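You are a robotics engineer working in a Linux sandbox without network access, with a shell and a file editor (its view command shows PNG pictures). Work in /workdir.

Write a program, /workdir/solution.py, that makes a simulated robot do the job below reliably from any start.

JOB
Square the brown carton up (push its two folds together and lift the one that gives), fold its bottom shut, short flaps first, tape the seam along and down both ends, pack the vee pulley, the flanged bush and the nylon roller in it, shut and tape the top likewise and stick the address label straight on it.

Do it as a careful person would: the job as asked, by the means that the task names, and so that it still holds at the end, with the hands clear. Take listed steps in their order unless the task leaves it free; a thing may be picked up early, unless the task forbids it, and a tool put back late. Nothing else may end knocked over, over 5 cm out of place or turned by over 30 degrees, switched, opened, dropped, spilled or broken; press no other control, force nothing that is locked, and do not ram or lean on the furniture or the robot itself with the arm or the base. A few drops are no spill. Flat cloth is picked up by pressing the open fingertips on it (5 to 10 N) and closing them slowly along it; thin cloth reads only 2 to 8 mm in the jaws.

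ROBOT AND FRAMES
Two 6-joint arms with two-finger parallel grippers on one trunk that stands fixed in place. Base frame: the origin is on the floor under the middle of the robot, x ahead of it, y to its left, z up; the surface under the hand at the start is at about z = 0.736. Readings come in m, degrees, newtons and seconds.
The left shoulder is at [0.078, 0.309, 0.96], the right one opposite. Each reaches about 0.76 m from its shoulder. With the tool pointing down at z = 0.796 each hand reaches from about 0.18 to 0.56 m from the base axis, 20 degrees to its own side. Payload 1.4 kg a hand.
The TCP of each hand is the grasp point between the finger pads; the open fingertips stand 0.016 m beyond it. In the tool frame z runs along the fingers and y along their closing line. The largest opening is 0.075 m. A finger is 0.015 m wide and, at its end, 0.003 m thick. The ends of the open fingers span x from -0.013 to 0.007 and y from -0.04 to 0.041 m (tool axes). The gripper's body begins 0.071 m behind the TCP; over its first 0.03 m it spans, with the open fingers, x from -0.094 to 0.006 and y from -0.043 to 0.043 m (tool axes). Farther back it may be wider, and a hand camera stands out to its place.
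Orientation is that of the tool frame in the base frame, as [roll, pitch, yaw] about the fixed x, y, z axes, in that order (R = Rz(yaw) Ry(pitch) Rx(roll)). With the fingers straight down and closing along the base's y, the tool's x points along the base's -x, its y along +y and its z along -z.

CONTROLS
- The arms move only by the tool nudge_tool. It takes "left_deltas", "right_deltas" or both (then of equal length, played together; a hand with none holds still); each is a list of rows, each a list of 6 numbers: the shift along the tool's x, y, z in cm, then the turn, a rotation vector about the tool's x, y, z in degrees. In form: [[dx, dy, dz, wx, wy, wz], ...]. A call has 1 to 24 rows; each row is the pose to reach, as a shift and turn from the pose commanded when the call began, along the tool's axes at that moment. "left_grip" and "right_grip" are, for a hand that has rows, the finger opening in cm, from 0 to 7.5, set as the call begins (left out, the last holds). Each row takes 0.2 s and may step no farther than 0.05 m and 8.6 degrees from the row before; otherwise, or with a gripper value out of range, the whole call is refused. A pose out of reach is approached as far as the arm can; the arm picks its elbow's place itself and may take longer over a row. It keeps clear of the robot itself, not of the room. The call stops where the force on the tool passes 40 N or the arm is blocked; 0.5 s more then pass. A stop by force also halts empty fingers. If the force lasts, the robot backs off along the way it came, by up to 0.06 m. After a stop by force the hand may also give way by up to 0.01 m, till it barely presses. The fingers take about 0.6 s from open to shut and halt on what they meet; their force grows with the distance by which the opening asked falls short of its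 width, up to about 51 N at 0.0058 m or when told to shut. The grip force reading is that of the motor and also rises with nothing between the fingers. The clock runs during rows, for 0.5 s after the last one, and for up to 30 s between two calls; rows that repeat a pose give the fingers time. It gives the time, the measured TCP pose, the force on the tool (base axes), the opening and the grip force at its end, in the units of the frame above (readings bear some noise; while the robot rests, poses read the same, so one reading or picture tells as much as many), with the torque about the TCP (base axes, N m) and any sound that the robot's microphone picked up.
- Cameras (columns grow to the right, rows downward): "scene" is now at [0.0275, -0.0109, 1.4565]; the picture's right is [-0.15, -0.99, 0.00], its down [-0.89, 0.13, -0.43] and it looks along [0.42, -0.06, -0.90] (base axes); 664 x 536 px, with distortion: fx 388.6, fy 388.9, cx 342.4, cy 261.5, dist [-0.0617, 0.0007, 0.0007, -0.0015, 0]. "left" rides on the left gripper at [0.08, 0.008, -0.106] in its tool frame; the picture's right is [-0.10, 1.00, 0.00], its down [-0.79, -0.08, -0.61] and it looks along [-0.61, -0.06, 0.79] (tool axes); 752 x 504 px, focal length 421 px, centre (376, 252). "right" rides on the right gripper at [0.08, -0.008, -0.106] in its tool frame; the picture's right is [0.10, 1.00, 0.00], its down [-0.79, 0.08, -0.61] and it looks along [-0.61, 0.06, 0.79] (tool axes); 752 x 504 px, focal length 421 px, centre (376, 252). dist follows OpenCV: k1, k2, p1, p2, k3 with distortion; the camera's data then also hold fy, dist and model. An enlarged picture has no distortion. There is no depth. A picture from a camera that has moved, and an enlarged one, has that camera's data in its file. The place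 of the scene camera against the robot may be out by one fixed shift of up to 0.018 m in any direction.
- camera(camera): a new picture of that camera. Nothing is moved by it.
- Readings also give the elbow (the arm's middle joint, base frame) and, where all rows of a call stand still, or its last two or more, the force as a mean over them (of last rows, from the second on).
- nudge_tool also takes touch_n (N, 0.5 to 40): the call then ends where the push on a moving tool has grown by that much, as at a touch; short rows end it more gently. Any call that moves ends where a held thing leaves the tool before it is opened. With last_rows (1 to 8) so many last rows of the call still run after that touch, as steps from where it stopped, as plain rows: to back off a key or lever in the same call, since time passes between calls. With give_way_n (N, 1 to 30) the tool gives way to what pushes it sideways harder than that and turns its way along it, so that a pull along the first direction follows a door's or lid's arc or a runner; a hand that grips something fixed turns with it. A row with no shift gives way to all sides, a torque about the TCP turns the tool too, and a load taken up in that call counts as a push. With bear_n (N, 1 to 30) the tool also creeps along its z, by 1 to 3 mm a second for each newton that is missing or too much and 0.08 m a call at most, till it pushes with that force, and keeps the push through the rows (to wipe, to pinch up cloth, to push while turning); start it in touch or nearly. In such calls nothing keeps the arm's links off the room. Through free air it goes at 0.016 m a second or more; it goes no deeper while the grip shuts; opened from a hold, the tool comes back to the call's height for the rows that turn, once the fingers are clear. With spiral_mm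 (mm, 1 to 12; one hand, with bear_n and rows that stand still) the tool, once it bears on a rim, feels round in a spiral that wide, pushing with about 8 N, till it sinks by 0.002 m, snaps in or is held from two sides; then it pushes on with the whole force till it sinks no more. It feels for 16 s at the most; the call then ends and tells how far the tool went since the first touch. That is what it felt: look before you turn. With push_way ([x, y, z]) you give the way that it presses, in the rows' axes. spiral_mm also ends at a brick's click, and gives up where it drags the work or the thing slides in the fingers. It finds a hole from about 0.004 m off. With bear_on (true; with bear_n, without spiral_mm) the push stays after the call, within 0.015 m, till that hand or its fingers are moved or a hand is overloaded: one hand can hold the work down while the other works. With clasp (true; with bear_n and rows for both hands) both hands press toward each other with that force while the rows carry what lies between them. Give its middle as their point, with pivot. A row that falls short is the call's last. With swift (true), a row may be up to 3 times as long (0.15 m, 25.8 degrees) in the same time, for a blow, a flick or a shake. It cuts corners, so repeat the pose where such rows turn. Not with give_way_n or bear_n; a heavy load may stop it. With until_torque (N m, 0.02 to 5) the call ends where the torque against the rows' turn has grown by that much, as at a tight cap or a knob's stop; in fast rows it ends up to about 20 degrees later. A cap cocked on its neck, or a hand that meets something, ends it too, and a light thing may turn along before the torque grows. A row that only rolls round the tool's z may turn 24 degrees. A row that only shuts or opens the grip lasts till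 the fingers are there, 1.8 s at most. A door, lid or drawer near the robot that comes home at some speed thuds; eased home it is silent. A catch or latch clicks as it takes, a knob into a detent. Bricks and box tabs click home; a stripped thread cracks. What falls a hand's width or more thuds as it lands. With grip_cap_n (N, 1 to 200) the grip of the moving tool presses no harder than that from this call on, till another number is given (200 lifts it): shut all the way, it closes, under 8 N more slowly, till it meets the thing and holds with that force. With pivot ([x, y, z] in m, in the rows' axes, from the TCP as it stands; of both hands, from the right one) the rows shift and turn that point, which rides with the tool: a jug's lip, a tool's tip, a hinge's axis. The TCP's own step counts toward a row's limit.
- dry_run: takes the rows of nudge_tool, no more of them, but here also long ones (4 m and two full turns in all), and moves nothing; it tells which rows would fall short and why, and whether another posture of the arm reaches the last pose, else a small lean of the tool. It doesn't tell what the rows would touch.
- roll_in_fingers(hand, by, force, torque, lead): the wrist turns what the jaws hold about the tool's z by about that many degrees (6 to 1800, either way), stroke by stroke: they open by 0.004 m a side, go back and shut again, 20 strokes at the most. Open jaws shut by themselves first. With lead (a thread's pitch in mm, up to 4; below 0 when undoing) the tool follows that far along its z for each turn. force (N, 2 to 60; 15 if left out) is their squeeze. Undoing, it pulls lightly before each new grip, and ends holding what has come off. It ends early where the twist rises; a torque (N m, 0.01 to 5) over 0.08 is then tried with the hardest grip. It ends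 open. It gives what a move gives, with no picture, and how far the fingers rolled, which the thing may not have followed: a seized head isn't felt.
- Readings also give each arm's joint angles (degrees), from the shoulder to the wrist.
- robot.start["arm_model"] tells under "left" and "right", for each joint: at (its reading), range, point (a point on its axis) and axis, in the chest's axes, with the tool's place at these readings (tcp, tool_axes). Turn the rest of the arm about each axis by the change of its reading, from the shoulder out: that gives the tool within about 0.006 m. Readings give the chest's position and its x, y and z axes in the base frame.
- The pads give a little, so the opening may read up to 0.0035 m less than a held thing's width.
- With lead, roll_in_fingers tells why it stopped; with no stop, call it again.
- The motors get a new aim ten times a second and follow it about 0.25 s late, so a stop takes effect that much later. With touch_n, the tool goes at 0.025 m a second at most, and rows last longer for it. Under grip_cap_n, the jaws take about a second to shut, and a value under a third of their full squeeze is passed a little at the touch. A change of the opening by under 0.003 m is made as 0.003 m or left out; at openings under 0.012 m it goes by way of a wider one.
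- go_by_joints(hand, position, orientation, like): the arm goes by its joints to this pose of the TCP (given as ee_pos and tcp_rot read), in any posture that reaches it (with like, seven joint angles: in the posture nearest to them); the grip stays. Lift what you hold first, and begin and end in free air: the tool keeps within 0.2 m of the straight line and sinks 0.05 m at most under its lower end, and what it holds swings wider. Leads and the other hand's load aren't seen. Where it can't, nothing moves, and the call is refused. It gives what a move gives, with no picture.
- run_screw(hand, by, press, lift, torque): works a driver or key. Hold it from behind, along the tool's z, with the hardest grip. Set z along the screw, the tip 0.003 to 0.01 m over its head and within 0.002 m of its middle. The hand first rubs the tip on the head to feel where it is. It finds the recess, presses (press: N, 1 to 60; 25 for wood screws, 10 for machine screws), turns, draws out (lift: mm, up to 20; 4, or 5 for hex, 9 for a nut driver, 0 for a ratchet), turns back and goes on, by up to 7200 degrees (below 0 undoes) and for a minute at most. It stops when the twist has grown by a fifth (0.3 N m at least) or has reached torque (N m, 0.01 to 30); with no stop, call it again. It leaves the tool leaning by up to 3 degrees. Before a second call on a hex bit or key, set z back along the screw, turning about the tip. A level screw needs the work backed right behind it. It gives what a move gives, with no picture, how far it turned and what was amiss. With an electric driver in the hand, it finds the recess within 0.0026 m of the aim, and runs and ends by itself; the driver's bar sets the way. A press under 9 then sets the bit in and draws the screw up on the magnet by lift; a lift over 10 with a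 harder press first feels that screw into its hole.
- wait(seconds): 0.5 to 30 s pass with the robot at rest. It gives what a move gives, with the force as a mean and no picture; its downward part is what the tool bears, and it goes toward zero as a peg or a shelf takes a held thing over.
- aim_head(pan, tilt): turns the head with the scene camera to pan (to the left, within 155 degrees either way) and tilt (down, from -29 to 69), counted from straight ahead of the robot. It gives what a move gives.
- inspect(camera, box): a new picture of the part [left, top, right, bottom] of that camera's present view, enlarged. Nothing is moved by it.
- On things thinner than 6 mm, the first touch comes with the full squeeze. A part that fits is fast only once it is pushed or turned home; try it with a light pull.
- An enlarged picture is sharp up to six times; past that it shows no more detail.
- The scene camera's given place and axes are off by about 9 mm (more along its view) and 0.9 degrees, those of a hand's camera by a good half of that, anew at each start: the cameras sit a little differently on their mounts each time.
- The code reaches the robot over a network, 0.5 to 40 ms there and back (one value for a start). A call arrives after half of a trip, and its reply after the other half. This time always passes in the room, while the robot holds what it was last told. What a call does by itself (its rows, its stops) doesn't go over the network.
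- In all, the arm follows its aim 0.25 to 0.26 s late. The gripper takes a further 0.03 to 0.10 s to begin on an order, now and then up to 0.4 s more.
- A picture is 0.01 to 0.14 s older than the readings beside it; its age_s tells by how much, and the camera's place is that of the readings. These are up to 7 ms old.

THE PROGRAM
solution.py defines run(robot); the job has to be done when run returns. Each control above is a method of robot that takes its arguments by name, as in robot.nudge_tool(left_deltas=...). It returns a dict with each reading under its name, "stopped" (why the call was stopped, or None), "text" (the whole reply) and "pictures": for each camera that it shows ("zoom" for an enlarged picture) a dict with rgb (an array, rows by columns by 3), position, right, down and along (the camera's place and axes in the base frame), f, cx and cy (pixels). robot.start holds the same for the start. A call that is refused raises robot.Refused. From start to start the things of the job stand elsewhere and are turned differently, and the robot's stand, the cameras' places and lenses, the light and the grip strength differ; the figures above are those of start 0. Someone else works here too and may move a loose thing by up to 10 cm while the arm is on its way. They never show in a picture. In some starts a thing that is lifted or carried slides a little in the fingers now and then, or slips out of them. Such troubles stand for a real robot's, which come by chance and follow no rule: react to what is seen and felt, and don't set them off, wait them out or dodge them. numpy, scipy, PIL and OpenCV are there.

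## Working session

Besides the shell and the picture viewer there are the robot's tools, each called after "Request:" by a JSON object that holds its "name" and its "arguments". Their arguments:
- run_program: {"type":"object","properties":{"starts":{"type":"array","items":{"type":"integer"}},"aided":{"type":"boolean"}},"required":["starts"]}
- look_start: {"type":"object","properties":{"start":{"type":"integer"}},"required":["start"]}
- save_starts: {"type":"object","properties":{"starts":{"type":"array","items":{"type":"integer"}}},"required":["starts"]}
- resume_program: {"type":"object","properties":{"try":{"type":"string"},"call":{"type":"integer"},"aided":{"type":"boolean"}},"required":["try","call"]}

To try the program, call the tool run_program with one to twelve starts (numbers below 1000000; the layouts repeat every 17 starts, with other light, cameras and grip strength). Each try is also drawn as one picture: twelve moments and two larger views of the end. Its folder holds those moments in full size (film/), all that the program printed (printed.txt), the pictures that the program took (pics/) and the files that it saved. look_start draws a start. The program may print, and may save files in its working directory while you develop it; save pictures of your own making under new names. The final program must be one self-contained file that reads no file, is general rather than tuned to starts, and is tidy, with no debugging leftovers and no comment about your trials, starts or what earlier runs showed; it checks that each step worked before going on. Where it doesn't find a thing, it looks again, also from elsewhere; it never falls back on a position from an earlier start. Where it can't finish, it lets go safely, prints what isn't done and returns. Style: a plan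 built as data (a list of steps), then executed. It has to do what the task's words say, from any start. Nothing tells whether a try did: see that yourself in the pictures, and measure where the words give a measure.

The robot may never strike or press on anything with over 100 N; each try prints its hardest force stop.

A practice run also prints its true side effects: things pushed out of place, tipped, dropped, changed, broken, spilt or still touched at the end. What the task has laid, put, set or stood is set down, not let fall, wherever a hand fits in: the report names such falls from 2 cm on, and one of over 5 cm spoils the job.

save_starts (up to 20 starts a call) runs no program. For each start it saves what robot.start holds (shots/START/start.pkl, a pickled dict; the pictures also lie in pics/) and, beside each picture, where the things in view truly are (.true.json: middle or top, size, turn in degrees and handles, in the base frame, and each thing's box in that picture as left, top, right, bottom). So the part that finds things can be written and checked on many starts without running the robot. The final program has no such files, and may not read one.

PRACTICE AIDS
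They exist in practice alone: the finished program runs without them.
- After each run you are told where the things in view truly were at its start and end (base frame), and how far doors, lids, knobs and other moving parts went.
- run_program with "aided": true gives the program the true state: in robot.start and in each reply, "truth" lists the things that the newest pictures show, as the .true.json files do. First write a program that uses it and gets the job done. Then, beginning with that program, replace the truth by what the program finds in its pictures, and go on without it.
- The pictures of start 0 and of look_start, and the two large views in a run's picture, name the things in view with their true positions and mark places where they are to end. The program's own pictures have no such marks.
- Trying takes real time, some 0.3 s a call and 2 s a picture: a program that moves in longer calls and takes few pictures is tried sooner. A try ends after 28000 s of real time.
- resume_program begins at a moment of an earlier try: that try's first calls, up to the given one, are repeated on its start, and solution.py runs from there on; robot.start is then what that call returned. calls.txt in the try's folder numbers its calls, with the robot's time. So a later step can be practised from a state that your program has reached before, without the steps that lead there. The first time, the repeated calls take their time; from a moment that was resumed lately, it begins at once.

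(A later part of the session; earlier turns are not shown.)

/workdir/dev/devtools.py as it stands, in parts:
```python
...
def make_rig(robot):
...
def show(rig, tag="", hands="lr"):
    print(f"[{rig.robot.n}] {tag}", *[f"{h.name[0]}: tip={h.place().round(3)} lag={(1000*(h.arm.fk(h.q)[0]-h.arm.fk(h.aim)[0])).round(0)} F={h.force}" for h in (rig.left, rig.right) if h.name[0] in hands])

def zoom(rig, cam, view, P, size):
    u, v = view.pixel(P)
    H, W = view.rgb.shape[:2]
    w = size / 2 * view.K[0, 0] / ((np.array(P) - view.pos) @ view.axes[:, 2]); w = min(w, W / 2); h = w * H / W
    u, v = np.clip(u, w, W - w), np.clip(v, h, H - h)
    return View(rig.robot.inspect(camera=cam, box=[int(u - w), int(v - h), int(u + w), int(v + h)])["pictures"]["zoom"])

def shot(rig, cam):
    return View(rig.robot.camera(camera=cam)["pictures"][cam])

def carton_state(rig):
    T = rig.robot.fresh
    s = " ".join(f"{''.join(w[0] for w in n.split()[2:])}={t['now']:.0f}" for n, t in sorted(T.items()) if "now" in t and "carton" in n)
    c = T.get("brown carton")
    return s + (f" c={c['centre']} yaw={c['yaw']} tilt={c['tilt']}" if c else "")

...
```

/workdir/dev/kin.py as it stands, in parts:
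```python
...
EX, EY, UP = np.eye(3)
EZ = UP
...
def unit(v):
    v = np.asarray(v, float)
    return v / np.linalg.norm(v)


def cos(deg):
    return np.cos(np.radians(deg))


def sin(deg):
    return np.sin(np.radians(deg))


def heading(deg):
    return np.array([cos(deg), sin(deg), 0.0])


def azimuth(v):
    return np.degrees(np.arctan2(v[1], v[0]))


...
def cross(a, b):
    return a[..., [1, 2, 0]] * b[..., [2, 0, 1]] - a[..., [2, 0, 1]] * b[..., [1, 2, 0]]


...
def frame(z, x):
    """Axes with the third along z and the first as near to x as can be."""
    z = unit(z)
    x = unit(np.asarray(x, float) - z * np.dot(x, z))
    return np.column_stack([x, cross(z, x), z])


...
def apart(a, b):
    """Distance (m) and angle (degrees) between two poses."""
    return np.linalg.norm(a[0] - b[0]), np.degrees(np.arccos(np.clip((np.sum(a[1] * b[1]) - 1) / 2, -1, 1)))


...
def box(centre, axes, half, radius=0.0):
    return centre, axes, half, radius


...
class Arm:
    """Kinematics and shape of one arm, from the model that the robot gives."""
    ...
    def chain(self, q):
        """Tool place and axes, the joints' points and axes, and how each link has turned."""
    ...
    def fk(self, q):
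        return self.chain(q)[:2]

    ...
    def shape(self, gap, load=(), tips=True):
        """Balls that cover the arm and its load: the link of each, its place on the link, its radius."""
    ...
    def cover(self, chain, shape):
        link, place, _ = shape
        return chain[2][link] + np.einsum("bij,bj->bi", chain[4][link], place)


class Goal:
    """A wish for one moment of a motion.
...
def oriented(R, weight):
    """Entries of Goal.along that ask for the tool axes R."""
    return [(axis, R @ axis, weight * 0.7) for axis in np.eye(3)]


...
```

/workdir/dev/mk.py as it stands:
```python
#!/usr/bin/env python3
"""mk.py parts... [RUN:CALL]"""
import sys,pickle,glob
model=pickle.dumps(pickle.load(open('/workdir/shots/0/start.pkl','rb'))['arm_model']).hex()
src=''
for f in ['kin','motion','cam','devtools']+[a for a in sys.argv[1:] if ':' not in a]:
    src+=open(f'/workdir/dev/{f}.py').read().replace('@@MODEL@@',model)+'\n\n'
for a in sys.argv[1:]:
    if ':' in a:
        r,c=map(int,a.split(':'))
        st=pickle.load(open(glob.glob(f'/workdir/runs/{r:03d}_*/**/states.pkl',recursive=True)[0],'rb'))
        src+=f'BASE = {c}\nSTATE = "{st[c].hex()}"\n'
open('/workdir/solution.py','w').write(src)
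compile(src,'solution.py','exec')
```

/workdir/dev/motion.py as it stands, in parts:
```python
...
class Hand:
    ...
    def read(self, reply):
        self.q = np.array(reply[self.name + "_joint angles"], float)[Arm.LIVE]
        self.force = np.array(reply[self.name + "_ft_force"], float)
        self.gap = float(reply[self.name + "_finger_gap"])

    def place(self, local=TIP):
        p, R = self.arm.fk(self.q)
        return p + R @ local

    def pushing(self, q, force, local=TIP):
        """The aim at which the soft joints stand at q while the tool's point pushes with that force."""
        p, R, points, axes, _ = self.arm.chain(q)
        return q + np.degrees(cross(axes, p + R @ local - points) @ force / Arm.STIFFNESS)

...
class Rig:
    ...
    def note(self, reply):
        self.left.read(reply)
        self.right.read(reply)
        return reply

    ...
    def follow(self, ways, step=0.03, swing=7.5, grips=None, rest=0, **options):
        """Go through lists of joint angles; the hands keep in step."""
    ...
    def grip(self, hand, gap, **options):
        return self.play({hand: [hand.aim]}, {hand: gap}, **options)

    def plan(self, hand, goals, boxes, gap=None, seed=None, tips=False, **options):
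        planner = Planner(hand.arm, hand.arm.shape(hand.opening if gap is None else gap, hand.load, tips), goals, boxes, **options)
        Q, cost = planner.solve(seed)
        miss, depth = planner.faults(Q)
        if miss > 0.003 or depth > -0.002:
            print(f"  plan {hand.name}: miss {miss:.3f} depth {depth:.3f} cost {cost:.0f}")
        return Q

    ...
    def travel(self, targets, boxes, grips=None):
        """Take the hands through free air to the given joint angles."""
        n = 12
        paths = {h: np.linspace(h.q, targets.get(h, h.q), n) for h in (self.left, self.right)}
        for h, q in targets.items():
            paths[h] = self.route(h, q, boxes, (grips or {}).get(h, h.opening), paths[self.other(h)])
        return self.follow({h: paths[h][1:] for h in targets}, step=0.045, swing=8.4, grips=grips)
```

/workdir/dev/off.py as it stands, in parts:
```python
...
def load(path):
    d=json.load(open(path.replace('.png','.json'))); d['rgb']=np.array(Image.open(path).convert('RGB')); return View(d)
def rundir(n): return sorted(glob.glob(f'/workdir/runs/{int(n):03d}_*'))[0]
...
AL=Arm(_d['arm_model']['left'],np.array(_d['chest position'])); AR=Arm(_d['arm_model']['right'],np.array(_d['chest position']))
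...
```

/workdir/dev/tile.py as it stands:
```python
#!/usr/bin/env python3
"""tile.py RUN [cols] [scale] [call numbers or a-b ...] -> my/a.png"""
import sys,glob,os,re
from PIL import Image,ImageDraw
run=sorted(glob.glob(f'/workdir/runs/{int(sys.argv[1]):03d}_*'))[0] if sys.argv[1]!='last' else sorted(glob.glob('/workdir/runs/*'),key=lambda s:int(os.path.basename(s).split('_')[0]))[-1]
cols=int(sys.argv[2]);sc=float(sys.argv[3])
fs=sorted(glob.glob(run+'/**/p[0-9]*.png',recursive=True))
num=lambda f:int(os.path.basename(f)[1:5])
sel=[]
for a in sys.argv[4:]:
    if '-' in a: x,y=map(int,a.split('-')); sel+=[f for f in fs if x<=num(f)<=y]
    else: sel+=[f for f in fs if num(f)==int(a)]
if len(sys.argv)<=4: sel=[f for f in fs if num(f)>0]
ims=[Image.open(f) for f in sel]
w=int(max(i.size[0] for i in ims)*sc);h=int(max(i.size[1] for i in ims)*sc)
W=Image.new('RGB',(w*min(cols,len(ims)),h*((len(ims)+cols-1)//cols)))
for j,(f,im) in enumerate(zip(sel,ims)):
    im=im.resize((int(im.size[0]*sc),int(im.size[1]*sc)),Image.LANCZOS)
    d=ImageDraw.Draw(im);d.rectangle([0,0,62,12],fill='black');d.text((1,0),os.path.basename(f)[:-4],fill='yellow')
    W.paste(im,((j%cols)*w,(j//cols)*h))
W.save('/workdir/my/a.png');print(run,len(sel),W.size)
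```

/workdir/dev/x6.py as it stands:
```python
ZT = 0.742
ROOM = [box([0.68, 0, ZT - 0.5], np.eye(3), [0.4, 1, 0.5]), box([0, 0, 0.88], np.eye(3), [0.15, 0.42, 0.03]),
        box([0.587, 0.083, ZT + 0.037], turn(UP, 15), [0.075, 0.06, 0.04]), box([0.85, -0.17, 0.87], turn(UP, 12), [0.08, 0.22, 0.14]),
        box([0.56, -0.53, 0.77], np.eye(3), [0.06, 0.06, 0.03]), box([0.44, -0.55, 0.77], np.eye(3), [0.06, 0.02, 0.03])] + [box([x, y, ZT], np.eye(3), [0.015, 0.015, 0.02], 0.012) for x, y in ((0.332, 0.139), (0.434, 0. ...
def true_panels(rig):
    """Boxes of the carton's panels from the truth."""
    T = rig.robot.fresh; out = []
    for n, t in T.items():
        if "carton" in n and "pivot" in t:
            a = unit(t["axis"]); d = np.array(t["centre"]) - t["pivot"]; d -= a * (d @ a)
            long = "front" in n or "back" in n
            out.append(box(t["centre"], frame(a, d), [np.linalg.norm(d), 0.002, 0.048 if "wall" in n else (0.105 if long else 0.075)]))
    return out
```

Request:
{"name": "resume_program", "arguments": {"try": "015_start6", "call": 11, "aided": true}}

```text
start 6: the program ran to its end; ended at 41 s after 11 calls; force stops 0; side effects: none; picture: runs/016_start6/film.png
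truly, at the start (base frame, m): brown carton middle [0.444, -0.187, 0.744], turned -96.0 degrees; vee pulley middle [0.332, 0.139, 0.756], turned -128.0 degrees; brown carton inside top [0.403, -0.182, 0.82], turned -96.0 degrees; flanged bush middle [0.434, 0.184, 0.757], turned 146.0 degrees; nylon roller middle [0.451, 0.069, 0.758], turned -34.0 degrees; address label middle [0.555, 0.074, 0.817], turned -75.0 degrees; top nut middle [0.378, 0.557, 0.749], turned 94.0 degrees; brown carton left bottom flap middle [0.366, -0.148, 0.75], turned to 0.0 degrees (shut 90.0, open 0.0); brown carton front bottom flap middle [0.359, -0.178, 0.744], turned to 0.0 degrees (shut 90.0, open 0.0); die spring middle [0.485, 0.524, 0.767], turned -86.0 degrees; brown carton left wall middle [0.448, -0.157, 0.75], turned to 2.0 degrees (shut 90.0, open 0.0); brown carton back bottom flap middle [0.343, -0.327, 0.753], turned to 0.0 degrees (shut 90.0, open 0.0); brown carton back wall middle [0.429, -0.336, 0.753], turned to 178.0 degrees (shut 90.0, open 0.0); strip guide middle [0.343, 0.71, 0.747], turned -80.0 degrees; backing plate middle [0.468, 0.643, 0.752], turned -89.0 degrees; brown carton left top flap middle [0.53, -0.165, 0.75], turned to 0.0 degrees (shut 90.0, open 0.0)
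truly, at the end (base frame, m): brown carton middle [0.463, -0.157, 0.744], turned -105.0 degrees; vee pulley middle [0.332, 0.139, 0.756], turned -128.0 degrees; brown carton inside top [0.422, -0.146, 0.82], turned -105.0 degrees; flanged bush middle [0.434, 0.184, 0.757], turned 146.0 degrees; nylon roller middle [0.451, 0.069, 0.758], turned -34.0 degrees; address label middle [0.555, 0.074, 0.817], turned -75.0 degrees; brown carton back wall middle [0.423, -0.299, 0.775], turned to 169.3 degrees (shut 90.0, open 0.0); brown carton back top flap middle [0.507, -0.322, 0.776], turned to -0.0 degrees (shut 90.0, open 0.0); brown carton right wall middle [0.415, -0.33, 0.758], turned to 10.7 degrees (shut 90.0, open 0.0); brown carton right top flap middle [0.494, -0.352, 0.758], turned to -0.0 degrees (shut 90.0, open 0.0); brown carton left bottom flap middle [0.392, -0.105, 0.761], turned to 0.1 degrees (shut 90.0, open 0.0); brown carton left wall middle [0.471, -0.127, 0.761], turned to 10.7 degrees (shut 90.0, open 0.0); brown carton back bottom flap middle [0.34, -0.276, 0.775], turned to -0.0 degrees (shut 90.0, open 0.0); brown carton right bottom flap middle [0.335, -0.308, 0.758], turned to -0.0 degrees (shut 90.0, open 0.0); brown carton front bottom flap middle [0.379, -0.134, 0.744], turned to 0.0 degrees (shut 90.0, open 0.0); label feeder middle [0.587, 0.083, 0.779], turned -75.0 degrees
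truly, parts that move: brown carton left bottom flap turns from 90 (shut) to 0 (open) degrees: 0 at the start, 0 to 0.1 on the way, 0.1 at the end; brown carton front bottom flap turns from 90 (shut) to 0 (open) degrees: 0 at the start, 0 to 0 on the way, 0 at the end; brown carton left wall turns from 90 (shut) to 0 (open) degrees: 2 at the start, 2 to 82 on the way, 10.7 at the end; brown carton back bottom flap turns from 90 (shut) to 0 (open) degrees: 0 at the start, 0 to 0 on the way, -0 at the end; brown carton back wall turns from 90 (shut) to 0 (open) degrees: 178 at the start, 98 to 178 on the way, 169.3 at the end; brown carton left top flap turns from 90 (shut) to 0 (open) degrees: 0 at the start, 0 to 0.1 on the way, 0.1 at the end; brown carton right wall turns from 90 (shut) to 0 (open) degrees: 11.3 at the start, 10.7 to 82 on the way, 10.7 at the end; brown carton right bottom flap turns from 90 (shut) to 0 (open) degrees: -0 at the start, -0 to -0 on the way, -0 at the end
bbf=-0 btf=-0 bw=154 fbf=0 lbf=-0 ltf=-0 lw=26 rbf=-0 rw=26 c=[0.444, -0.179, 0.744] yaw=-96.0 tilt=0
left [20, 20, 24, 3, 0, 0, 1, 1, 0, 0, 0]
  plan right: miss 0.003 depth -0.004 cost 826
right [42, 49, 9, 1, 0, 0, 7, 10, 9, 11, 17]
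[15]  l: tip=[ 0.438 -0.182  0.811] lag=[1. 3. 4.] F=[-2.7  2.3  1. ] r: tip=[ 0.41  -0.322  0.803] lag=[ 1. -0.  2.] F=[-0.5 -0.8  1.4]
bbf=-0 btf=-0 bw=169 fbf=0 lbf=0 ltf=0 lw=11 rbf=-0 rw=11 c=[0.463, -0.157, 0.744] yaw=-105.0 tilt=0
[17]  l: tip=[ 0.426 -0.132  0.927] lag=[-3. -2.  4.] F=[-4.   2.9 -0.5] r: tip=[ 0.435 -0.294  0.931] lag=[ 0. -1.  2.] F=[-3.4  1.4 -0.9]
bbf=-0 btf=-0 bw=169 fbf=0 ftf=0 lbf=0 ltf=0 lw=11 rbf=-0 rw=11 c=[0.463, -0.157, 0.744] yaw=-105.0 tilt=0
[19]  l: tip=[ 0.426 -0.106  0.887] lag=[-1. -3.  8.] F=[ 3.6 -1.6  0.9] r: tip=[ 0.445 -0.275  0.886] lag=[ 1. -2.  6.] F=[-6.4  3.3  0.1]
bbf=-0 btf=-0 bw=169 fbf=0 ftf=0 lbf=0 ltf=0 lw=11 rbf=-0 rw=11 c=[0.463, -0.157, 0.744] yaw=-105.0 tilt=0
bbf=-0 btf=-0 bw=169 fbf=0 lbf=0 ltf=0 lw=11 rbf=-0 rw=11 c=[0.463, -0.157, 0.744] yaw=-105.0 tilt=0
```

```bash
cd /workdir && cat > dev/e13.py <<'EOF'
def main(robot):
    rig = make_rig(robot); L, R = rig.left, rig.right
    sv = shot(rig, "scene")
    T = robot.fresh["brown carton"]
    c = np.array(T["centre"]); c[2] = ZT
    u = heading(T["yaw"]); w = cross(UP, u)
    def arc(*angles, r=0.15):
        Q = rig.plan(R, [Goal(c + 0.108 * u + r * (u * cos(a) + UP * sin(a)) - 0.008 * UP, oriented(frame(-UP - 0.2 * u, -w), 0.3)) for a in angles], ROOM, gap=0, seed=R.q)
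        rig.follow({R: Q}, step=0.012); show(rig, angles[-1], "r"); print("    ", robot.fresh["brown carton left wall"]["now"], robot.log[-1][3]["clock"])
    rig.note(robot.wait(seconds=25)); show(rig, "held", "r"); print(carton_state(rig))
    arc(70, 55, 40); arc(30, 20)
    arc(40, 60, 80, 100, 115); arc(100, 80, 60); arc(45, 30)
    rig.note(robot.wait(seconds=5)); print(carton_state(rig))
EOF
dev/mk.py x6 e13 15:11
```

```text
(no output)
```

Request:
{"name": "resume_program", "arguments": {"try": "015_start6", "call": 11, "aided": true}}

```text
start 6: the program ran to its end; ended at 67 s after 8 calls; force stops 0; side effects: pk carton left is still touched; picture: runs/017_start6/film.png
truly, at the start (base frame, m): brown carton middle [0.444, -0.187, 0.744], turned -96.0 degrees; vee pulley middle [0.332, 0.139, 0.756], turned -128.0 degrees; brown carton inside top [0.403, -0.182, 0.82], turned -96.0 degrees; flanged bush middle [0.434, 0.184, 0.757], turned 146.0 degrees; nylon roller middle [0.451, 0.069, 0.758], turned -34.0 degrees; address label middle [0.555, 0.074, 0.817], turned -75.0 degrees; top nut middle [0.378, 0.557, 0.749], turned 94.0 degrees; brown carton left bottom flap middle [0.366, -0.148, 0.75], turned to 0.0 degrees (shut 90.0, open 0.0); brown carton front bottom flap middle [0.359, -0.178, 0.744], turned to 0.0 degrees (shut 90.0, open 0.0); die spring middle [0.485, 0.524, 0.767], turned -86.0 degrees; brown carton left wall middle [0.448, -0.157, 0.75], turned to 2.0 degrees (shut 90.0, open 0.0); brown carton back bottom flap middle [0.343, -0.327, 0.753], turned to 0.0 degrees (shut 90.0, open 0.0); brown carton back wall middle [0.429, -0.336, 0.753], turned to 178.0 degrees (shut 90.0, open 0.0); strip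 guide middle [0.343, 0.71, 0.747], turned -80.0 degrees; backing plate middle [0.468, 0.643, 0.752], turned -89.0 degrees; brown carton left top flap middle [0.53, -0.165, 0.75], turned to 0.0 degrees (shut 90.0, open 0.0)
truly, at the end (base frame, m): brown carton middle [0.447, -0.176, 0.744], turned -96.0 degrees; vee pulley middle [0.332, 0.139, 0.756], turned -128.0 degrees; brown carton inside top [0.405, -0.172, 0.82], turned -96.0 degrees; flanged bush middle [0.434, 0.184, 0.757], turned 146.0 degrees; nylon roller middle [0.451, 0.069, 0.758], turned -34.0 degrees; address label middle [0.555, 0.074, 0.817], turned -75.0 degrees; brown carton left wall middle [0.452, -0.12, 0.803], turned to 47.9 degrees (shut 90.0, open 0.0); brown carton right wall middle [0.432, -0.332, 0.8], turned to 47.9 degrees (shut 90.0, open 0.0); brown carton left bottom flap middle [0.37, -0.112, 0.803], turned to -0.0 degrees (shut 90.0, open 0.0); brown carton left top flap middle [0.534, -0.129, 0.802], turned to 1.4 degrees (shut 90.0, open 0.0); brown carton right bottom flap middle [0.35, -0.324, 0.8], turned to -0.0 degrees (shut 90.0, open 0.0); brown carton back wall middle [0.437, -0.276, 0.859], turned to 132.1 degrees (shut 90.0, open 0.0); brown carton front bottom flap middle [0.361, -0.168, 0.744], turned to 0.1 degrees (shut 90.0, open 0.0); brown carton back bottom flap middle [0.351, -0.268, 0.859], turned to -0.0 degrees (shut 90.0, open 0.0); brown carton back top flap middle [0.523, -0.284, 0.859], turned to -0.0 degrees (shut 90.0, open 0.0); label feeder middle [0.587, 0.083, 0.779], turned -75.0 degrees
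truly, parts that move: brown carton left bottom flap turns from 90 (shut) to 0 (open) degrees: 0 at the start, 0 to 0 on the way, -0 at the end; brown carton front bottom flap turns from 90 (shut) to 0 (open) degrees: 0 at the start, 0 to 0.1 on the way, 0.1 at the end; brown carton left wall turns from 90 (shut) to 0 (open) degrees: 2 at the start, 2 to 110.8 on the way, 47.9 at the end; brown carton back bottom flap turns from 90 (shut) to 0 (open) degrees: 0 at the start, 0 to 0 on the way, -0 at the end; brown carton back wall turns from 90 (shut) to 0 (open) degrees: 178 at the start, 69.2 to 178 on the way, 132.1 at the end; brown carton left top flap turns from 90 (shut) to 0 (open) degrees: 0 at the start, 0 to 2.5 on the way, 1.4 at the end; brown carton right wall turns from 90 (shut) to 0 (open) degrees: 82 at the start, 34.6 to 110.8 on the way, 47.9 at the end; brown carton right bottom flap turns from 90 (shut) to 0 (open) degrees: -0 at the start, -0 to -0 on the way, -0 at the end
[13] held r: tip=[ 0.429 -0.31   0.888] lag=[ -4. -15.   4.] F=[-0.4 -2.1  1.8]
bbf=-0 btf=-0 bw=98 fbf=0 lbf=-0 ltf=-0 lw=82 rbf=-0 rw=82 c=[0.444, -0.179, 0.745] yaw=-96.0 tilt=1
[14] 40 r: tip=[ 0.422 -0.404  0.838] lag=[ 1. -3.  7.] F=[-0.3 -0.4  0.3]
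     42.2 48.7
[15] 20 r: tip=[ 0.42  -0.429  0.791] lag=[ 2. -2.  6.] F=[0.2 0.6 0.7]
     34.6 50.4
[16] 115 r: tip=[ 0.43 -0.25  0.87] lag=[ -9. -26.   0.] F=[ 0.5 -5.3  1.4]
     110.8 55.8
[17] 60 r: tip=[ 0.424 -0.365  0.87 ] lag=[-1. -4.  7.] F=[-1.3  1.   0.4]
     59.5 59.1
[18] 30 r: tip=[ 0.419 -0.418  0.816] lag=[ 0. -2.  7.] F=[1.1 0.  1. ]
     47.9 61.2
bbf=-0 btf=-0 bw=132 fbf=0 lbf=-0 ltf=1 lw=48 rbf=-0 rw=48 c=[0.447, -0.176, 0.744] yaw=-96.0 tilt=0
```

```bash
cd /workdir
cat > dev/e14.py <<'EOF'
def main(robot):
    rig = make_rig(robot); L, R = rig.left, rig.right
    sv = shot(rig, "scene")
    T = robot.fresh
    u = heading(T["brown carton"]["yaw"]); w = cross(UP, u)
    panels = true_panels(rig)
    hinge = np.array(T["brown carton back bottom flap"]["pivot"]) - 0.04 * u
    def tool(a, s): return frame(w * cos(a) - UP * sin(a), s * u)
    best = None
    for s in (1, -1):
        end = np.array([0.44, -0.19, ZT + 0.171]) + 0.06 * w
        G = lambda h, a, b, back=0: Goal(h - (0.068 + back) * tool(b, s)[:, 2], oriented(tool(a, s), 0.4), local=np.zeros(3))
        goals = [Goal(hinge - 0.068 * w - 0.05 * tool(35, s)[:, 2], oriented(tool(35, s), 0.4), local=np.zeros(3)), G(hinge, 35, 0), G(hinge, 35, 25), G(hinge + 0.05 * UP, 60, 60), G(end + 0.04 * UP - 0.04 * w, 85, 85), G(end + 0.03 * UP, 95, 95), G(end, 90, 90)]
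        Q = rig.plan(R, goals, ROOM, gap=0.03)
        print(s, Q.round(0).tolist(), [round(apart(R.arm.fk(q), (0, np.column_stack([x[1] for x in g.along])))[1]) for q, g in zip(Q, goals)])
        if s == 1: best = Q
    Q = best
    QL = rig.plan(L, [Goal(L.place() - 0.05 * u + 0.05 * UP, oriented(L.arm.fk(L.q)[1], 0.3)), Goal(np.array([0.36, 0.12, 0.98]), oriented(frame(u - UP, -w), 0.3))], ROOM, seed=L.q)
    rig.follow({L: QL})
    rig.travel({R: Q[0]}, ROOM + panels, grips={R: 0.06})
    def st(tag): show(rig, tag, "r"); print("     ", R.gap, carton_state(rig)); zoom(rig, "scene", sv, [0.42, -0.2, 0.87], 0.6)
    rig.follow({R: Q[1:2]}, step=0.015); st("in")
    rig.follow({R: Q[2:3]}, step=0.008, grips={R: 0}, rest=1); st("pinch")
    rig.follow({R: Q[3:6]}, step=0.015, swing=5); st("turned")
    rig.follow({R: Q[6:]}, step=0.01); st("down")
EOF
dev/mk.py x6 e14 17:19
```

```text
(no output)
```

Request:
{"name": "resume_program", "arguments": {"try": "017_start6", "call": 19, "aided": true}}

```text
start 6: the program ran to its end; ended at 85 s after 11 calls; force stops 0; side effects: pk carton back bottom is still touched; picture: runs/018_start6/film.png
truly, at the start (base frame, m): brown carton middle [0.444, -0.187, 0.744], turned -96.0 degrees; vee pulley middle [0.332, 0.139, 0.756], turned -128.0 degrees; brown carton inside top [0.403, -0.182, 0.82], turned -96.0 degrees; flanged bush middle [0.434, 0.184, 0.757], turned 146.0 degrees; nylon roller middle [0.451, 0.069, 0.758], turned -34.0 degrees; address label middle [0.555, 0.074, 0.817], turned -75.0 degrees; top nut middle [0.378, 0.557, 0.749], turned 94.0 degrees; brown carton left bottom flap middle [0.366, -0.148, 0.75], turned to 0.0 degrees (shut 90.0, open 0.0); brown carton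 front bottom flap middle [0.359, -0.178, 0.744], turned to 0.0 degrees (shut 90.0, open 0.0); die spring middle [0.485, 0.524, 0.767], turned -86.0 degrees; brown carton left wall middle [0.448, -0.157, 0.75], turned to 2.0 degrees (shut 90.0, open 0.0); brown carton back bottom flap middle [0.343, -0.327, 0.753], turned to 0.0 degrees (shut 90.0, open 0.0); brown carton back wall middle [0.429, -0.336, 0.753], turned to 178.0 degrees (shut 90.0, open 0.0); strip guide middle [0.343, 0.71, 0.747], turned -80.0 degrees; backing plate middle [0.468, 0.643, 0.752], turned -89.0 degrees; brown carton left top flap middle [0.53, -0.165, 0.75], turned to 0.0 degrees (shut 90.0, open 0.0)
truly, at the end (base frame, m): brown carton middle [0.429, -0.105, 0.869], turned -95.0 degrees; vee pulley middle [0.332, 0.139, 0.756], turned -128.0 degrees; brown carton inside top [0.5, -0.113, 0.919], turned -95.0 degrees; flanged bush middle [0.434, 0.184, 0.757], turned 146.0 degrees; nylon roller middle [0.451, 0.069, 0.758], turned -34.0 degrees; address label middle [0.555, 0.075, 0.817], turned -75.0 degrees; brown carton back bottom flap middle [0.502, -0.235, 0.96], turned to 1.3 degrees (shut 90.0, open 0.0); brown carton right bottom flap middle [0.452, -0.277, 0.949], turned to -0.0 degrees (shut 90.0, open 0.0); brown carton back wall middle [0.512, -0.232, 0.874], turned to 142.9 degrees (shut 90.0, open 0.0); brown carton front bottom flap middle [0.42, -0.108, 0.955], turned to 0.3 degrees (shut 90.0, open 0.0); brown carton left bottom flap middle [0.472, -0.065, 0.958], turned to -0.0 degrees (shut 90.0, open 0.0); brown carton right wall middle [0.46, -0.274, 0.867], turned to 37.2 degrees (shut 90.0, open 0.0); brown carton left wall middle [0.481, -0.063, 0.876],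 turned to 37.2 degrees (shut 90.0, open 0.0); brown carton back top flap middle [0.522, -0.229, 0.788], turned to -0.5 degrees (shut 90.0, open 0.0); brown carton right top flap middle [0.47, -0.271, 0.785], turned to 1.3 degrees (shut 90.0, open 0.0); brown carton front top flap middle [0.44, -0.102, 0.783], turned to 3.0 degrees (shut 90.0, open 0.0)
truly, parts that move: brown carton left bottom flap turns from 90 (shut) to 0 (open) degrees: 0 at the start, 0 to 0 on the way, -0 at the end; brown carton front bottom flap turns from 90 (shut) to 0 (open) degrees: 0 at the start, 0 to 0.3 on the way, 0.3 at the end; brown carton left wall turns from 90 (shut) to 0 (open) degrees: 2 at the start, 2 to 110.8 on the way, 37.2 at the end; brown carton back bottom flap turns from 90 (shut) to 0 (open) degrees: 0 at the start, -16.4 to 1.3 on the way, 1.3 at the end; brown carton back wall turns from 90 (shut) to 0 (open) degrees: 178 at the start, 69.2 to 178 on the way, 142.9 at the end; brown carton left top flap turns from 90 (shut) to 0 (open) degrees: 0 at the start, -1.5 to 2.5 on the way, -1.4 at the end; brown carton right wall turns from 90 (shut) to 0 (open) degrees: 82 at the start, 16.5 to 110.8 on the way, 37.2 at the end; brown carton right bottom flap turns from 90 (shut) to 0 (open) degrees: -0 at the start, -0 to -0 on the way, -0 at the end
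1 [[56.0, -19.0, 164.0, 1.0, 136.0, -43.0], [45.0, -3.0, 164.0, -23.0, 129.0, -54.0], [43.0, -11.0, 160.0, -11.0, 128.0, -56.0], [30.0, -10.0, 123.0, 42.0, 107.0, -58.0], [22.0, 27.0, 62.0, 81.0, 93.0, -63.0], [18.0, 37.0, 49.0, 81.0, 90.0, -67.0], [19.0, 39.0, 51.0, 81.0, 91.0, -66.0]] [0, 1, 1, 0, 6, 18, 8]
-1 [[29.0, -45.0, 167.0, 19.0, 117.0, 113.0], [23.0, -22.0, 167.0, -4.0, 115.0, 111.0], [20.0, -30.0, 167.0, -2.0, 111.0, 107.0], [10.0, -20.0, 131.0, 40.0, 98.0, 104.0], [10.0, 22.0, 70.0, 81.0, 91.0, 106.0], [7.0, 32.0, 57.0, 81.0, 87.0, 104.0], [8.0, 35.0, 60.0, 81.0, 90.0, 104.0]] [11, 12, 6, 0, 3, 14, 5]
[23] in r: tip=[ 0.336 -0.227  0.853] lag=[-1. -2.  2.] F=[-1.2 -0.9  0.3]
      0.0602 bbf=-0 btf=-0 bw=132 fbf=0 lbf=-0 ltf=1 lw=48 rbf=-0 rw=48 c=[0.45, -0.165, 0.744] yaw=-93.0 tilt=0
[25] pinch r: tip=[ 0.344 -0.228  0.88 ] lag=[ 0. -2.  0.] F=[ 0.7  0.6 -1.4]
      0.0026 bbf=-16 btf=-0 bw=164 fbf=0 lbf=-0 ltf=-2 lw=16 rbf=-0 rw=16 c=[0.435, -0.126, 0.781] yaw=-95.0 tilt=19
[27] turned r: tip=[ 0.505 -0.196  0.998] lag=[-3. -0.  1.] F=[-5.4 -0.7 -2.6]
      0.0026 bbf=-4 btf=-0 bw=131 fbf=0 ftf=1 lbf=-0 ltf=-1 lw=49 rbf=-0 rw=49 c=[0.415, -0.111, 0.872] yaw=-95.0 tilt=77
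[29] down r: tip=[ 0.505 -0.201  0.981] lag=[ 2. -5. 14.] F=[-1.7 -1.1  2.5]
      0.0026 bbf=1 btf=-0 bw=143 fbf=0 ftf=3 lbf=-0 lw=37 rbf=-0 rtf=1 rw=37 c=[0.429, -0.105, 0.869] yaw=-95.0 tilt=84
```

```bash
cd /workdir && dev/tile.py last 2 0.8 21-99
```

```text
/workdir/runs/018_start6 4 (1062, 856)
```

View /workdir/my/a.png

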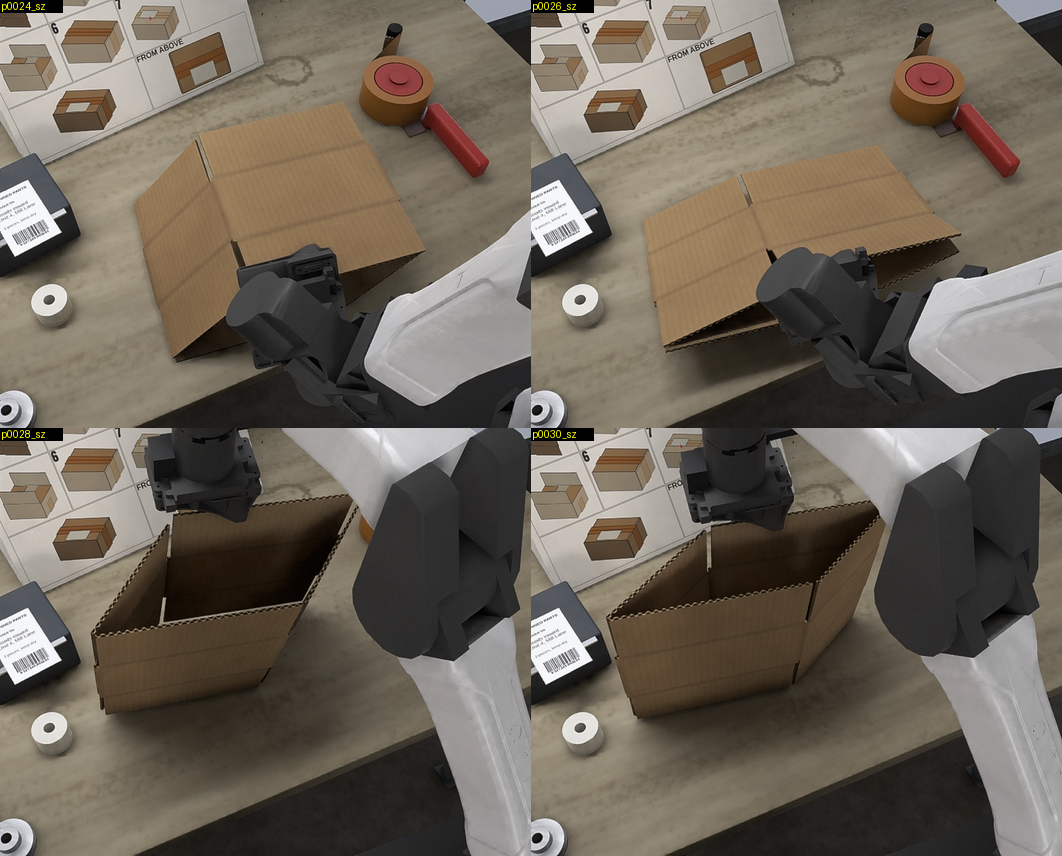

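```bash
cd /workdir
cat >> dev/x6.py <<'EOF'
def true_upright(rig):
    """Centre of the upper rim, u (to the right along the seam), w (to the back wall), skew."""
    T = rig.robot.fresh
    c = T["brown carton"]; u = heading(c["yaw"]); w = cross(UP, u)
    th = [t["now"] if "back" not in n else 180 - t["now"] for n, t in T.items() if "wall" in n]
    th = th[0] if th else 90
    return np.array(c["centre"]) + 0.075 * (u * cos(th) + w * sin(th)) + 0.048 * UP, u, w, th
EOF
cat > dev/e15.py <<'EOF'
def main(robot):
    rig = make_rig(robot); L, R = rig.left, rig.right
    sv = shot(rig, "scene")
    def st(tag, pic=True):
        show(rig, tag); print("     ", carton_state(rig))
        if pic: zoom(rig, "scene", sv, [0.42, -0.17, 0.87], 0.55)
    u = heading(-50); w = cross(UP, u); c = np.array([0.44, -0.16, ZT + 0.171])
    P = c + 0.075 * w - 0.04 * u + 0.068 * UP
    Q = rig.plan(R, [Goal(p, [(EY, -w, 0.8), (EZ, -UP, 0.5)], local=np.zeros(3)) for p in (P + 0.02 * UP, P)], ROOM, seed=R.q)
    print(Q, R.arm.fk(R.q)[1], R.arm.fk(Q[-1])[1])
    rig.follow({R: Q}, step=0.01, swing=4); st("placed")
    D = c + 0.075 * w - 0.105 * u - 0.02 * UP
    def at(a): return D - 0.12 * (u * cos(a) + w * sin(a)) + 0.004 * (w * cos(a) - u * sin(a))
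    QL = rig.plan(L, [Goal(at(a), [(EZ, unit(u - 0.3 * w - 0.8 * UP), 0.2)]) for a in (20, 40, 60, 80, 100, 115)], ROOM)
    rig.travel({L: QL[0]}, ROOM + true_panels(rig))
    rig.follow({L: QL[1:5]}, step=0.012); st("100", False)
    rig.follow({L: QL[3:1:-1]}, step=0.012); st("back", False)
    rig.follow({L: QL[3:]}, step=0.012); st("115")
    rig.follow({L: QL[4:1:-1]}, step=0.012); st("back", False)
    rig.grip(R, 0.04)
    rig.follow({R: rig.plan(R, [Goal(P + 0.05 * UP, [(EY, -w, 0.3), (EZ, -UP, 0.1)], local=np.zeros(3))], ROOM, seed=R.q)}, step=0.012); st("free")
EOF
dev/mk.py x6 e15 18:29
```

```text
(no output)
```

Request:
{"name": "resume_program", "arguments": {"try": "018_start6", "call": 29, "aided": true}}

```text
start 6: the program ran to its end; ended at 106 s after 12 calls; force stops 0; side effects: none; picture: runs/019_start6/film.png
truly, at the start (base frame, m): brown carton middle [0.444, -0.187, 0.744], turned -96.0 degrees; vee pulley middle [0.332, 0.139, 0.756], turned -128.0 degrees; brown carton inside top [0.403, -0.182, 0.82], turned -96.0 degrees; flanged bush middle [0.434, 0.184, 0.757], turned 146.0 degrees; nylon roller middle [0.451, 0.069, 0.758], turned -34.0 degrees; address label middle [0.555, 0.074, 0.817], turned -75.0 degrees; top nut middle [0.378, 0.557, 0.749], turned 94.0 degrees; brown carton left bottom flap middle [0.366, -0.148, 0.75], turned to 0.0 degrees (shut 90.0, open 0.0); brown carton front bottom flap middle [0.359, -0.178, 0.744], turned to 0.0 degrees (shut 90.0, open 0.0); die spring middle [0.485, 0.524, 0.767], turned -86.0 degrees; brown carton left wall middle [0.448, -0.157, 0.75], turned to 2.0 degrees (shut 90.0, open 0.0); brown carton back bottom flap middle [0.343, -0.327, 0.753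], turned to 0.0 degrees (shut 90.0, open 0.0); brown carton back wall middle [0.429, -0.336, 0.753], turned to 178.0 degrees (shut 90.0, open 0.0); strip guide middle [0.343, 0.71, 0.747], turned -80.0 degrees; backing plate middle [0.468, 0.643, 0.752], turned -89.0 degrees; brown carton left top flap middle [0.53, -0.165, 0.75], turned to 0.0 degrees (shut 90.0, open 0.0)
truly, at the end (base frame, m): brown carton middle [0.362, -0.177, 0.866], turned -41.0 degrees; vee pulley middle [0.332, 0.139, 0.756], turned -128.0 degrees; brown carton inside top [0.413, -0.119, 0.908], turned -41.0 degrees; nylon roller middle [0.451, 0.069, 0.758], turned -34.0 degrees; address label middle [0.555, 0.075, 0.817], turned -75.0 degrees; brown carton back bottom flap middle [0.506, -0.119, 0.952], turned to -3.8 degrees (shut 90.0, open 0.0); brown carton left bottom flap middle [0.354, -0.077, 0.948], turned to -0.0 degrees (shut 90.0, open 0.0); brown carton left wall middle [0.354, -0.077, 0.866], turned to 62.1 degrees (shut 90.0, open 0.0); brown carton right bottom flap middle [0.513, -0.22, 0.948], turned to -0.0 degrees (shut 90.0, open 0.0); brown carton back wall middle [0.505, -0.121, 0.866], turned to 117.9 degrees (shut 90.0, open 0.0); brown carton front bottom flap middle [0.362, -0.177, 0.952], turned to 0.3 degrees (shut 90.0, open 0.0); brown carton left top flap middle [0.354, -0.077, 0.783], turned to -0.7 degrees (shut 90.0, open 0.0); brown carton right wall middle [0.513, -0.22, 0.866], turned to 62.1 degrees (shut 90.0, open 0.0); brown carton front top flap middle [0.363, -0.176, 0.78], turned to 1.2 degrees (shut 90.0, open 0.0); brown carton back top flap middle [0.505, -0.121, 0.78], turned to -0.4 degrees (shut 90.0, open 0.0); brown carton right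 top flap middle [0.512, -0.219, 0.783], turned to 1.3 degrees (shut 90.0, open 0.0)
truly, parts that move: brown carton left bottom flap turns from 90 (shut) to 0 (open) degrees: 0 at the start, 0 to 0 on the way, -0 at the end; brown carton front bottom flap turns from 90 (shut) to 0 (open) degrees: 0 at the start, 0 to 0.3 on the way, 0.3 at the end; brown carton left wall turns from 90 (shut) to 0 (open) degrees: 2 at the start, 2 to 88.5 on the way, 62.1 at the end; brown carton back bottom flap turns from 90 (shut) to 0 (open) degrees: 0 at the start, -16.4 to 1.5 on the way, -3.8 at the end; brown carton back wall turns from 90 (shut) to 0 (open) degrees: 178 at the start, 91.5 to 178 on the way, 117.9 at the end; brown carton left top flap turns from 90 (shut) to 0 (open) degrees: 0 at the start, -2.1 to 1.4 on the way, -0.7 at the end; brown carton right wall turns from 90 (shut) to 0 (open) degrees: 47.9 at the start, 16.5 to 88.5 on the way, 62.1 at the end; brown carton right bottom flap turns from 90 (shut) to 0 (open) degrees: -0 at the start, -0 to -0 on the way, -0 at the end
[[ 35.3447  36.3221  53.6667  81.2229  95.5207 -96.6092]
 [ 34.7729  38.5086  53.9664  81.1624  93.8826 -96.4501]] [[-0.0796 -0.9817  0.1728]
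 [-0.9964  0.0833  0.014 ]
 [-0.0281 -0.1711 -0.9849]] [[ 0.651  -0.748   0.1293]
 [-0.7549 -0.6557  0.0074]
 [ 0.0793 -0.1024 -0.9916]]
[31] placed l: tip=[0.365 0.118 0.976] lag=[ 4. -2. -3.] F=[ 1.6 -0.8  0.7] r: tip=[ 0.484 -0.078  0.994] lag=[ 9.  2. 26.] F=[ 0.7 -1.1  3.6]
      bbf=-3 btf=-0 bw=150 fbf=0 lbf=-0 ltf=-2 lw=30 rbf=-0 rtf=1 rw=30 c=[0.378, -0.05, 0.867] yaw=-51.0 tilt=79
  [34] nudge_tool stopped=None {'left hand out of reach, approached as far as the arm can': 'row 16 (row 16: the arm would meet the other arm; short by 0.011 m and 0.0 degrees)'}
[34] 100 l: tip=[ 0.336 -0.105  0.887] lag=[-13.  16.  -5.] F=[-2.6  2.9 -0.2] r: tip=[ 0.478 -0.082  0.981] lag=[ 4. -1. 14.] F=[-0.1 -2.5 -0.5]
      bbf=1 btf=-0 bw=92 fbf=0 ftf=2 lbf=-0 ltf=-1 lw=88 rbf=-0 rw=88 c=[0.385, -0.208, 0.866] yaw=-48.0 tilt=87
[35] back l: tip=[ 0.305 -0.042  0.892] lag=[-6.  6. -1.] F=[ 2.2 -3.2 -0.8] r: tip=[ 0.478 -0.082  0.981] lag=[ 4. -1. 14.] F=[-1.3 -1.7  0.2]
      bbf=2 btf=-0 bw=105 fbf=0 ftf=1 lbf=-0 ltf=-1 lw=75 rbf=-0 rw=75 c=[0.365, -0.179, 0.866] yaw=-48.0 tilt=87
  [36] nudge_tool stopped=None {'left hand out of reach, approached as far as the arm can': 'row 9 (row 9: the arm would meet the other arm; short by 0.011 m and 1.0 degrees)'}
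[36] 115 l: tip=[ 0.335 -0.106  0.891] lag=[-41.  33.  -2.] F=[-2.7  3.   0.3] r: tip=[ 0.478 -0.082  0.981] lag=[ 4. -1. 14.] F=[-0.5 -2.3  1.6]
      bbf=2 btf=-0 bw=92 fbf=0 ftf=1 lbf=-0 ltf=-1 lw=88 rbf=-0 rw=88 c=[0.384, -0.208, 0.866] yaw=-48.0 tilt=88
[38] back l: tip=[ 0.285 -0.024  0.893] lag=[-26.  25.  -0.] F=[ 1.2 -2.3 -1.8] r: tip=[ 0.478 -0.082  0.981] lag=[ 4. -1. 14.] F=[-0.5 -1.2  1.2]
      bbf=2 btf=-0 bw=103 fbf=0 ftf=1 lbf=-0 ltf=-1 lw=77 rbf=-0 rw=77 c=[0.367, -0.182, 0.866] yaw=-48.0 tilt=88
[40] free l: tip=[ 0.285 -0.024  0.893] lag=[-26.  25.  -0.] F=[ 0.8 -2.  -0.8] r: tip=[ 0.478 -0.082  1.008] lag=[  1.   1. -10.] F=[5.3 3.2 2.2]
      bbf=-4 btf=-0 bw=118 fbf=0 ftf=1 lbf=-0 ltf=-1 lw=62 rbf=-0 rw=62 c=[0.362, -0.177, 0.866] yaw=-41.0 tilt=90
```

```bash
cd /workdir && dev/tile.py last 3 0.7 31-99
```

```text
/workdir/runs/019_start6 3 (1392, 375)
```

View /workdir/my/a.png

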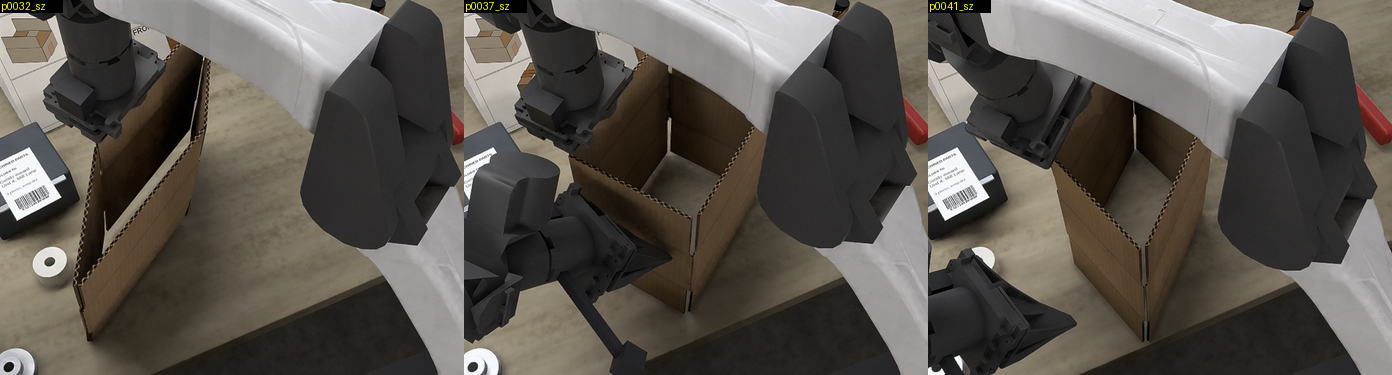

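```bash
cd /workdir && python3 - <<'EOF'
exec(open('/workdir/dev/off.py').read())
log=pickle.load(open(glob.glob(rundir(19)+'/**/log.pkl',recursive=True)[0],'rb'))
for n,name,kw,r in log:
    if n in (34,36):
        ql=np.array(r['left_joint angles'])[Arm.LIVE]; qr=np.array(r['right_joint angles'])[Arm.LIVE]
        sl=AL.shape(0); sr=AR.shape(0)
        a=AL.cover(AL.chain(ql),sl); b=AR.cover(AR.chain(qr),sr)
        D=np.linalg.norm(a[:,None]-b,axis=2)-sl[2][:,None]-sr[2]
        i,j=np.unravel_index(D.argmin(),D.shape); print(D.min(),i,j,len(a),a[i],b[j],sl[0][i],sr[0][j],ql,qr)
        print({k:v for k,v in r.items() if 'allow' in k or 'reach' in k})
EOF
cat > dev/e16.py <<'EOF'
def flap_box(hinge, inward, a, half):
    d = UP * cos(a) + inward * sin(a)
    return box(hinge + 0.0375 * d, frame(cross(UP, inward), d), [0.0375, 0.002, half])
def on_flap(hinge, inward, a, r, off=0.005):
    return hinge + r * (UP * cos(a) + inward * sin(a)) + off * (UP * sin(a) - inward * cos(a))
EOF
cat > dev/e16m.py <<'EOF'
def main(robot):
    rig = make_rig(robot); L, R = rig.left, rig.right
    L.aim = L.q
    sv = shot(rig, "scene")
    def st(tag, pic=True):
        show(rig, tag); print("     ", carton_state(rig))
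        if pic: zoom(rig, "scene", sv, [0.42, -0.17, 0.87], 0.5)
    c, u, w, th = true_upright(rig)
    panels = true_panels(rig)
    u = heading(azimuth(u) - (90 - th) / 2); w = cross(UP, u)
    body = [box(c - 0.09 * UP + s * 0.075 * w + 0.04 * UP, frame(UP, u), [0.105, 0.002, 0.125]) for s in (1, -1)] + [box(c - 0.09 * UP + s * 0.105 * u, frame(UP, u), [0.002, 0.075, 0.085]) for s in (1, -1)]
    angles = [-40, -15, 10, 35, 60, 85, 105, 125]
    Q = {}
    for h in (L, R):
        n = h.side * u; hinge = c - 0.105 * n - 0.004 * UP
        Q[h] = rig.plan(h, [Goal(on_flap(hinge, n, a, 0.05) - h.side * 0.025 * w, [(EZ, unit(0.3 * n + 0.3 * EX - UP), 0.1)], avoid=[flap_box(hinge, n, max(a, 0), 0.07), box(c, frame(UP, u), [0.01, 0.3, 0.4])]) for a in angles], ROOM + body)
    up = rig.plan(R, [Goal(R.place() + 0.04 * UP, oriented(R.arm.fk(R.q)[1], 0.1))], ROOM, seed=R.q)
    rig.follow({R: up})
    rig.travel({h: Q[h][0] for h in Q}, ROOM + panels, grips={L: 0, R: 0}); st("ready", False)
    for a, b in ((1, 4), (4, 6)):
        rig.follow({h: Q[h][a:b] for h in Q}, step=0.01); st(angles[b - 1])
    rig.follow({h: Q[h][4:0:-1] for h in Q}, step=0.012); st("back", False)
    rig.follow({h: [h.pushing(q, -3 * UP * (a > 60)) for q, a in zip(Q[h][2:], angles[2:])] for h in Q}, step=0.01); st("deep")
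    rig.follow({h: Q[h][6:0:-1] for h in Q}, step=0.012); st("back")
EOF
dev/mk.py x6 e16 e16m 19:40
```

```text
0.011039151692675976 32 24 41 [0.357  0.0088 1.054 ] [ 0.3894 -0.0453  1.0548] 3 5 [ 44.4  21.3 120.6 -10.7  71.8  72.7] [ 34.4  37.3  53.1  81.2  93.9 -98. ]
{'left hand out of reach, approached as far as the arm can': 'row 16 (row 16: the arm would meet the other arm; short by 0.011 m and 0.0 degrees)', "left joints allow a turn about the tool's z of": [0.0, -40.0]}
0.011102780017687323 32 24 41 [0.3561 0.0086 1.0571] [ 0.3894 -0.0449  1.0548] 3 5 [ 44.5  20.8 120.5 -10.2  71.6  73. ] [ 34.4  37.3  53.1  81.2  93.9 -97.5]
{'left hand out of reach, approached as far as the arm can': 'row 9 (row 9: the arm would meet the other arm; short by 0.011 m and 1.0 degrees)', "left joints allow a turn about the tool's z of": [0.0, -40.0]}
```

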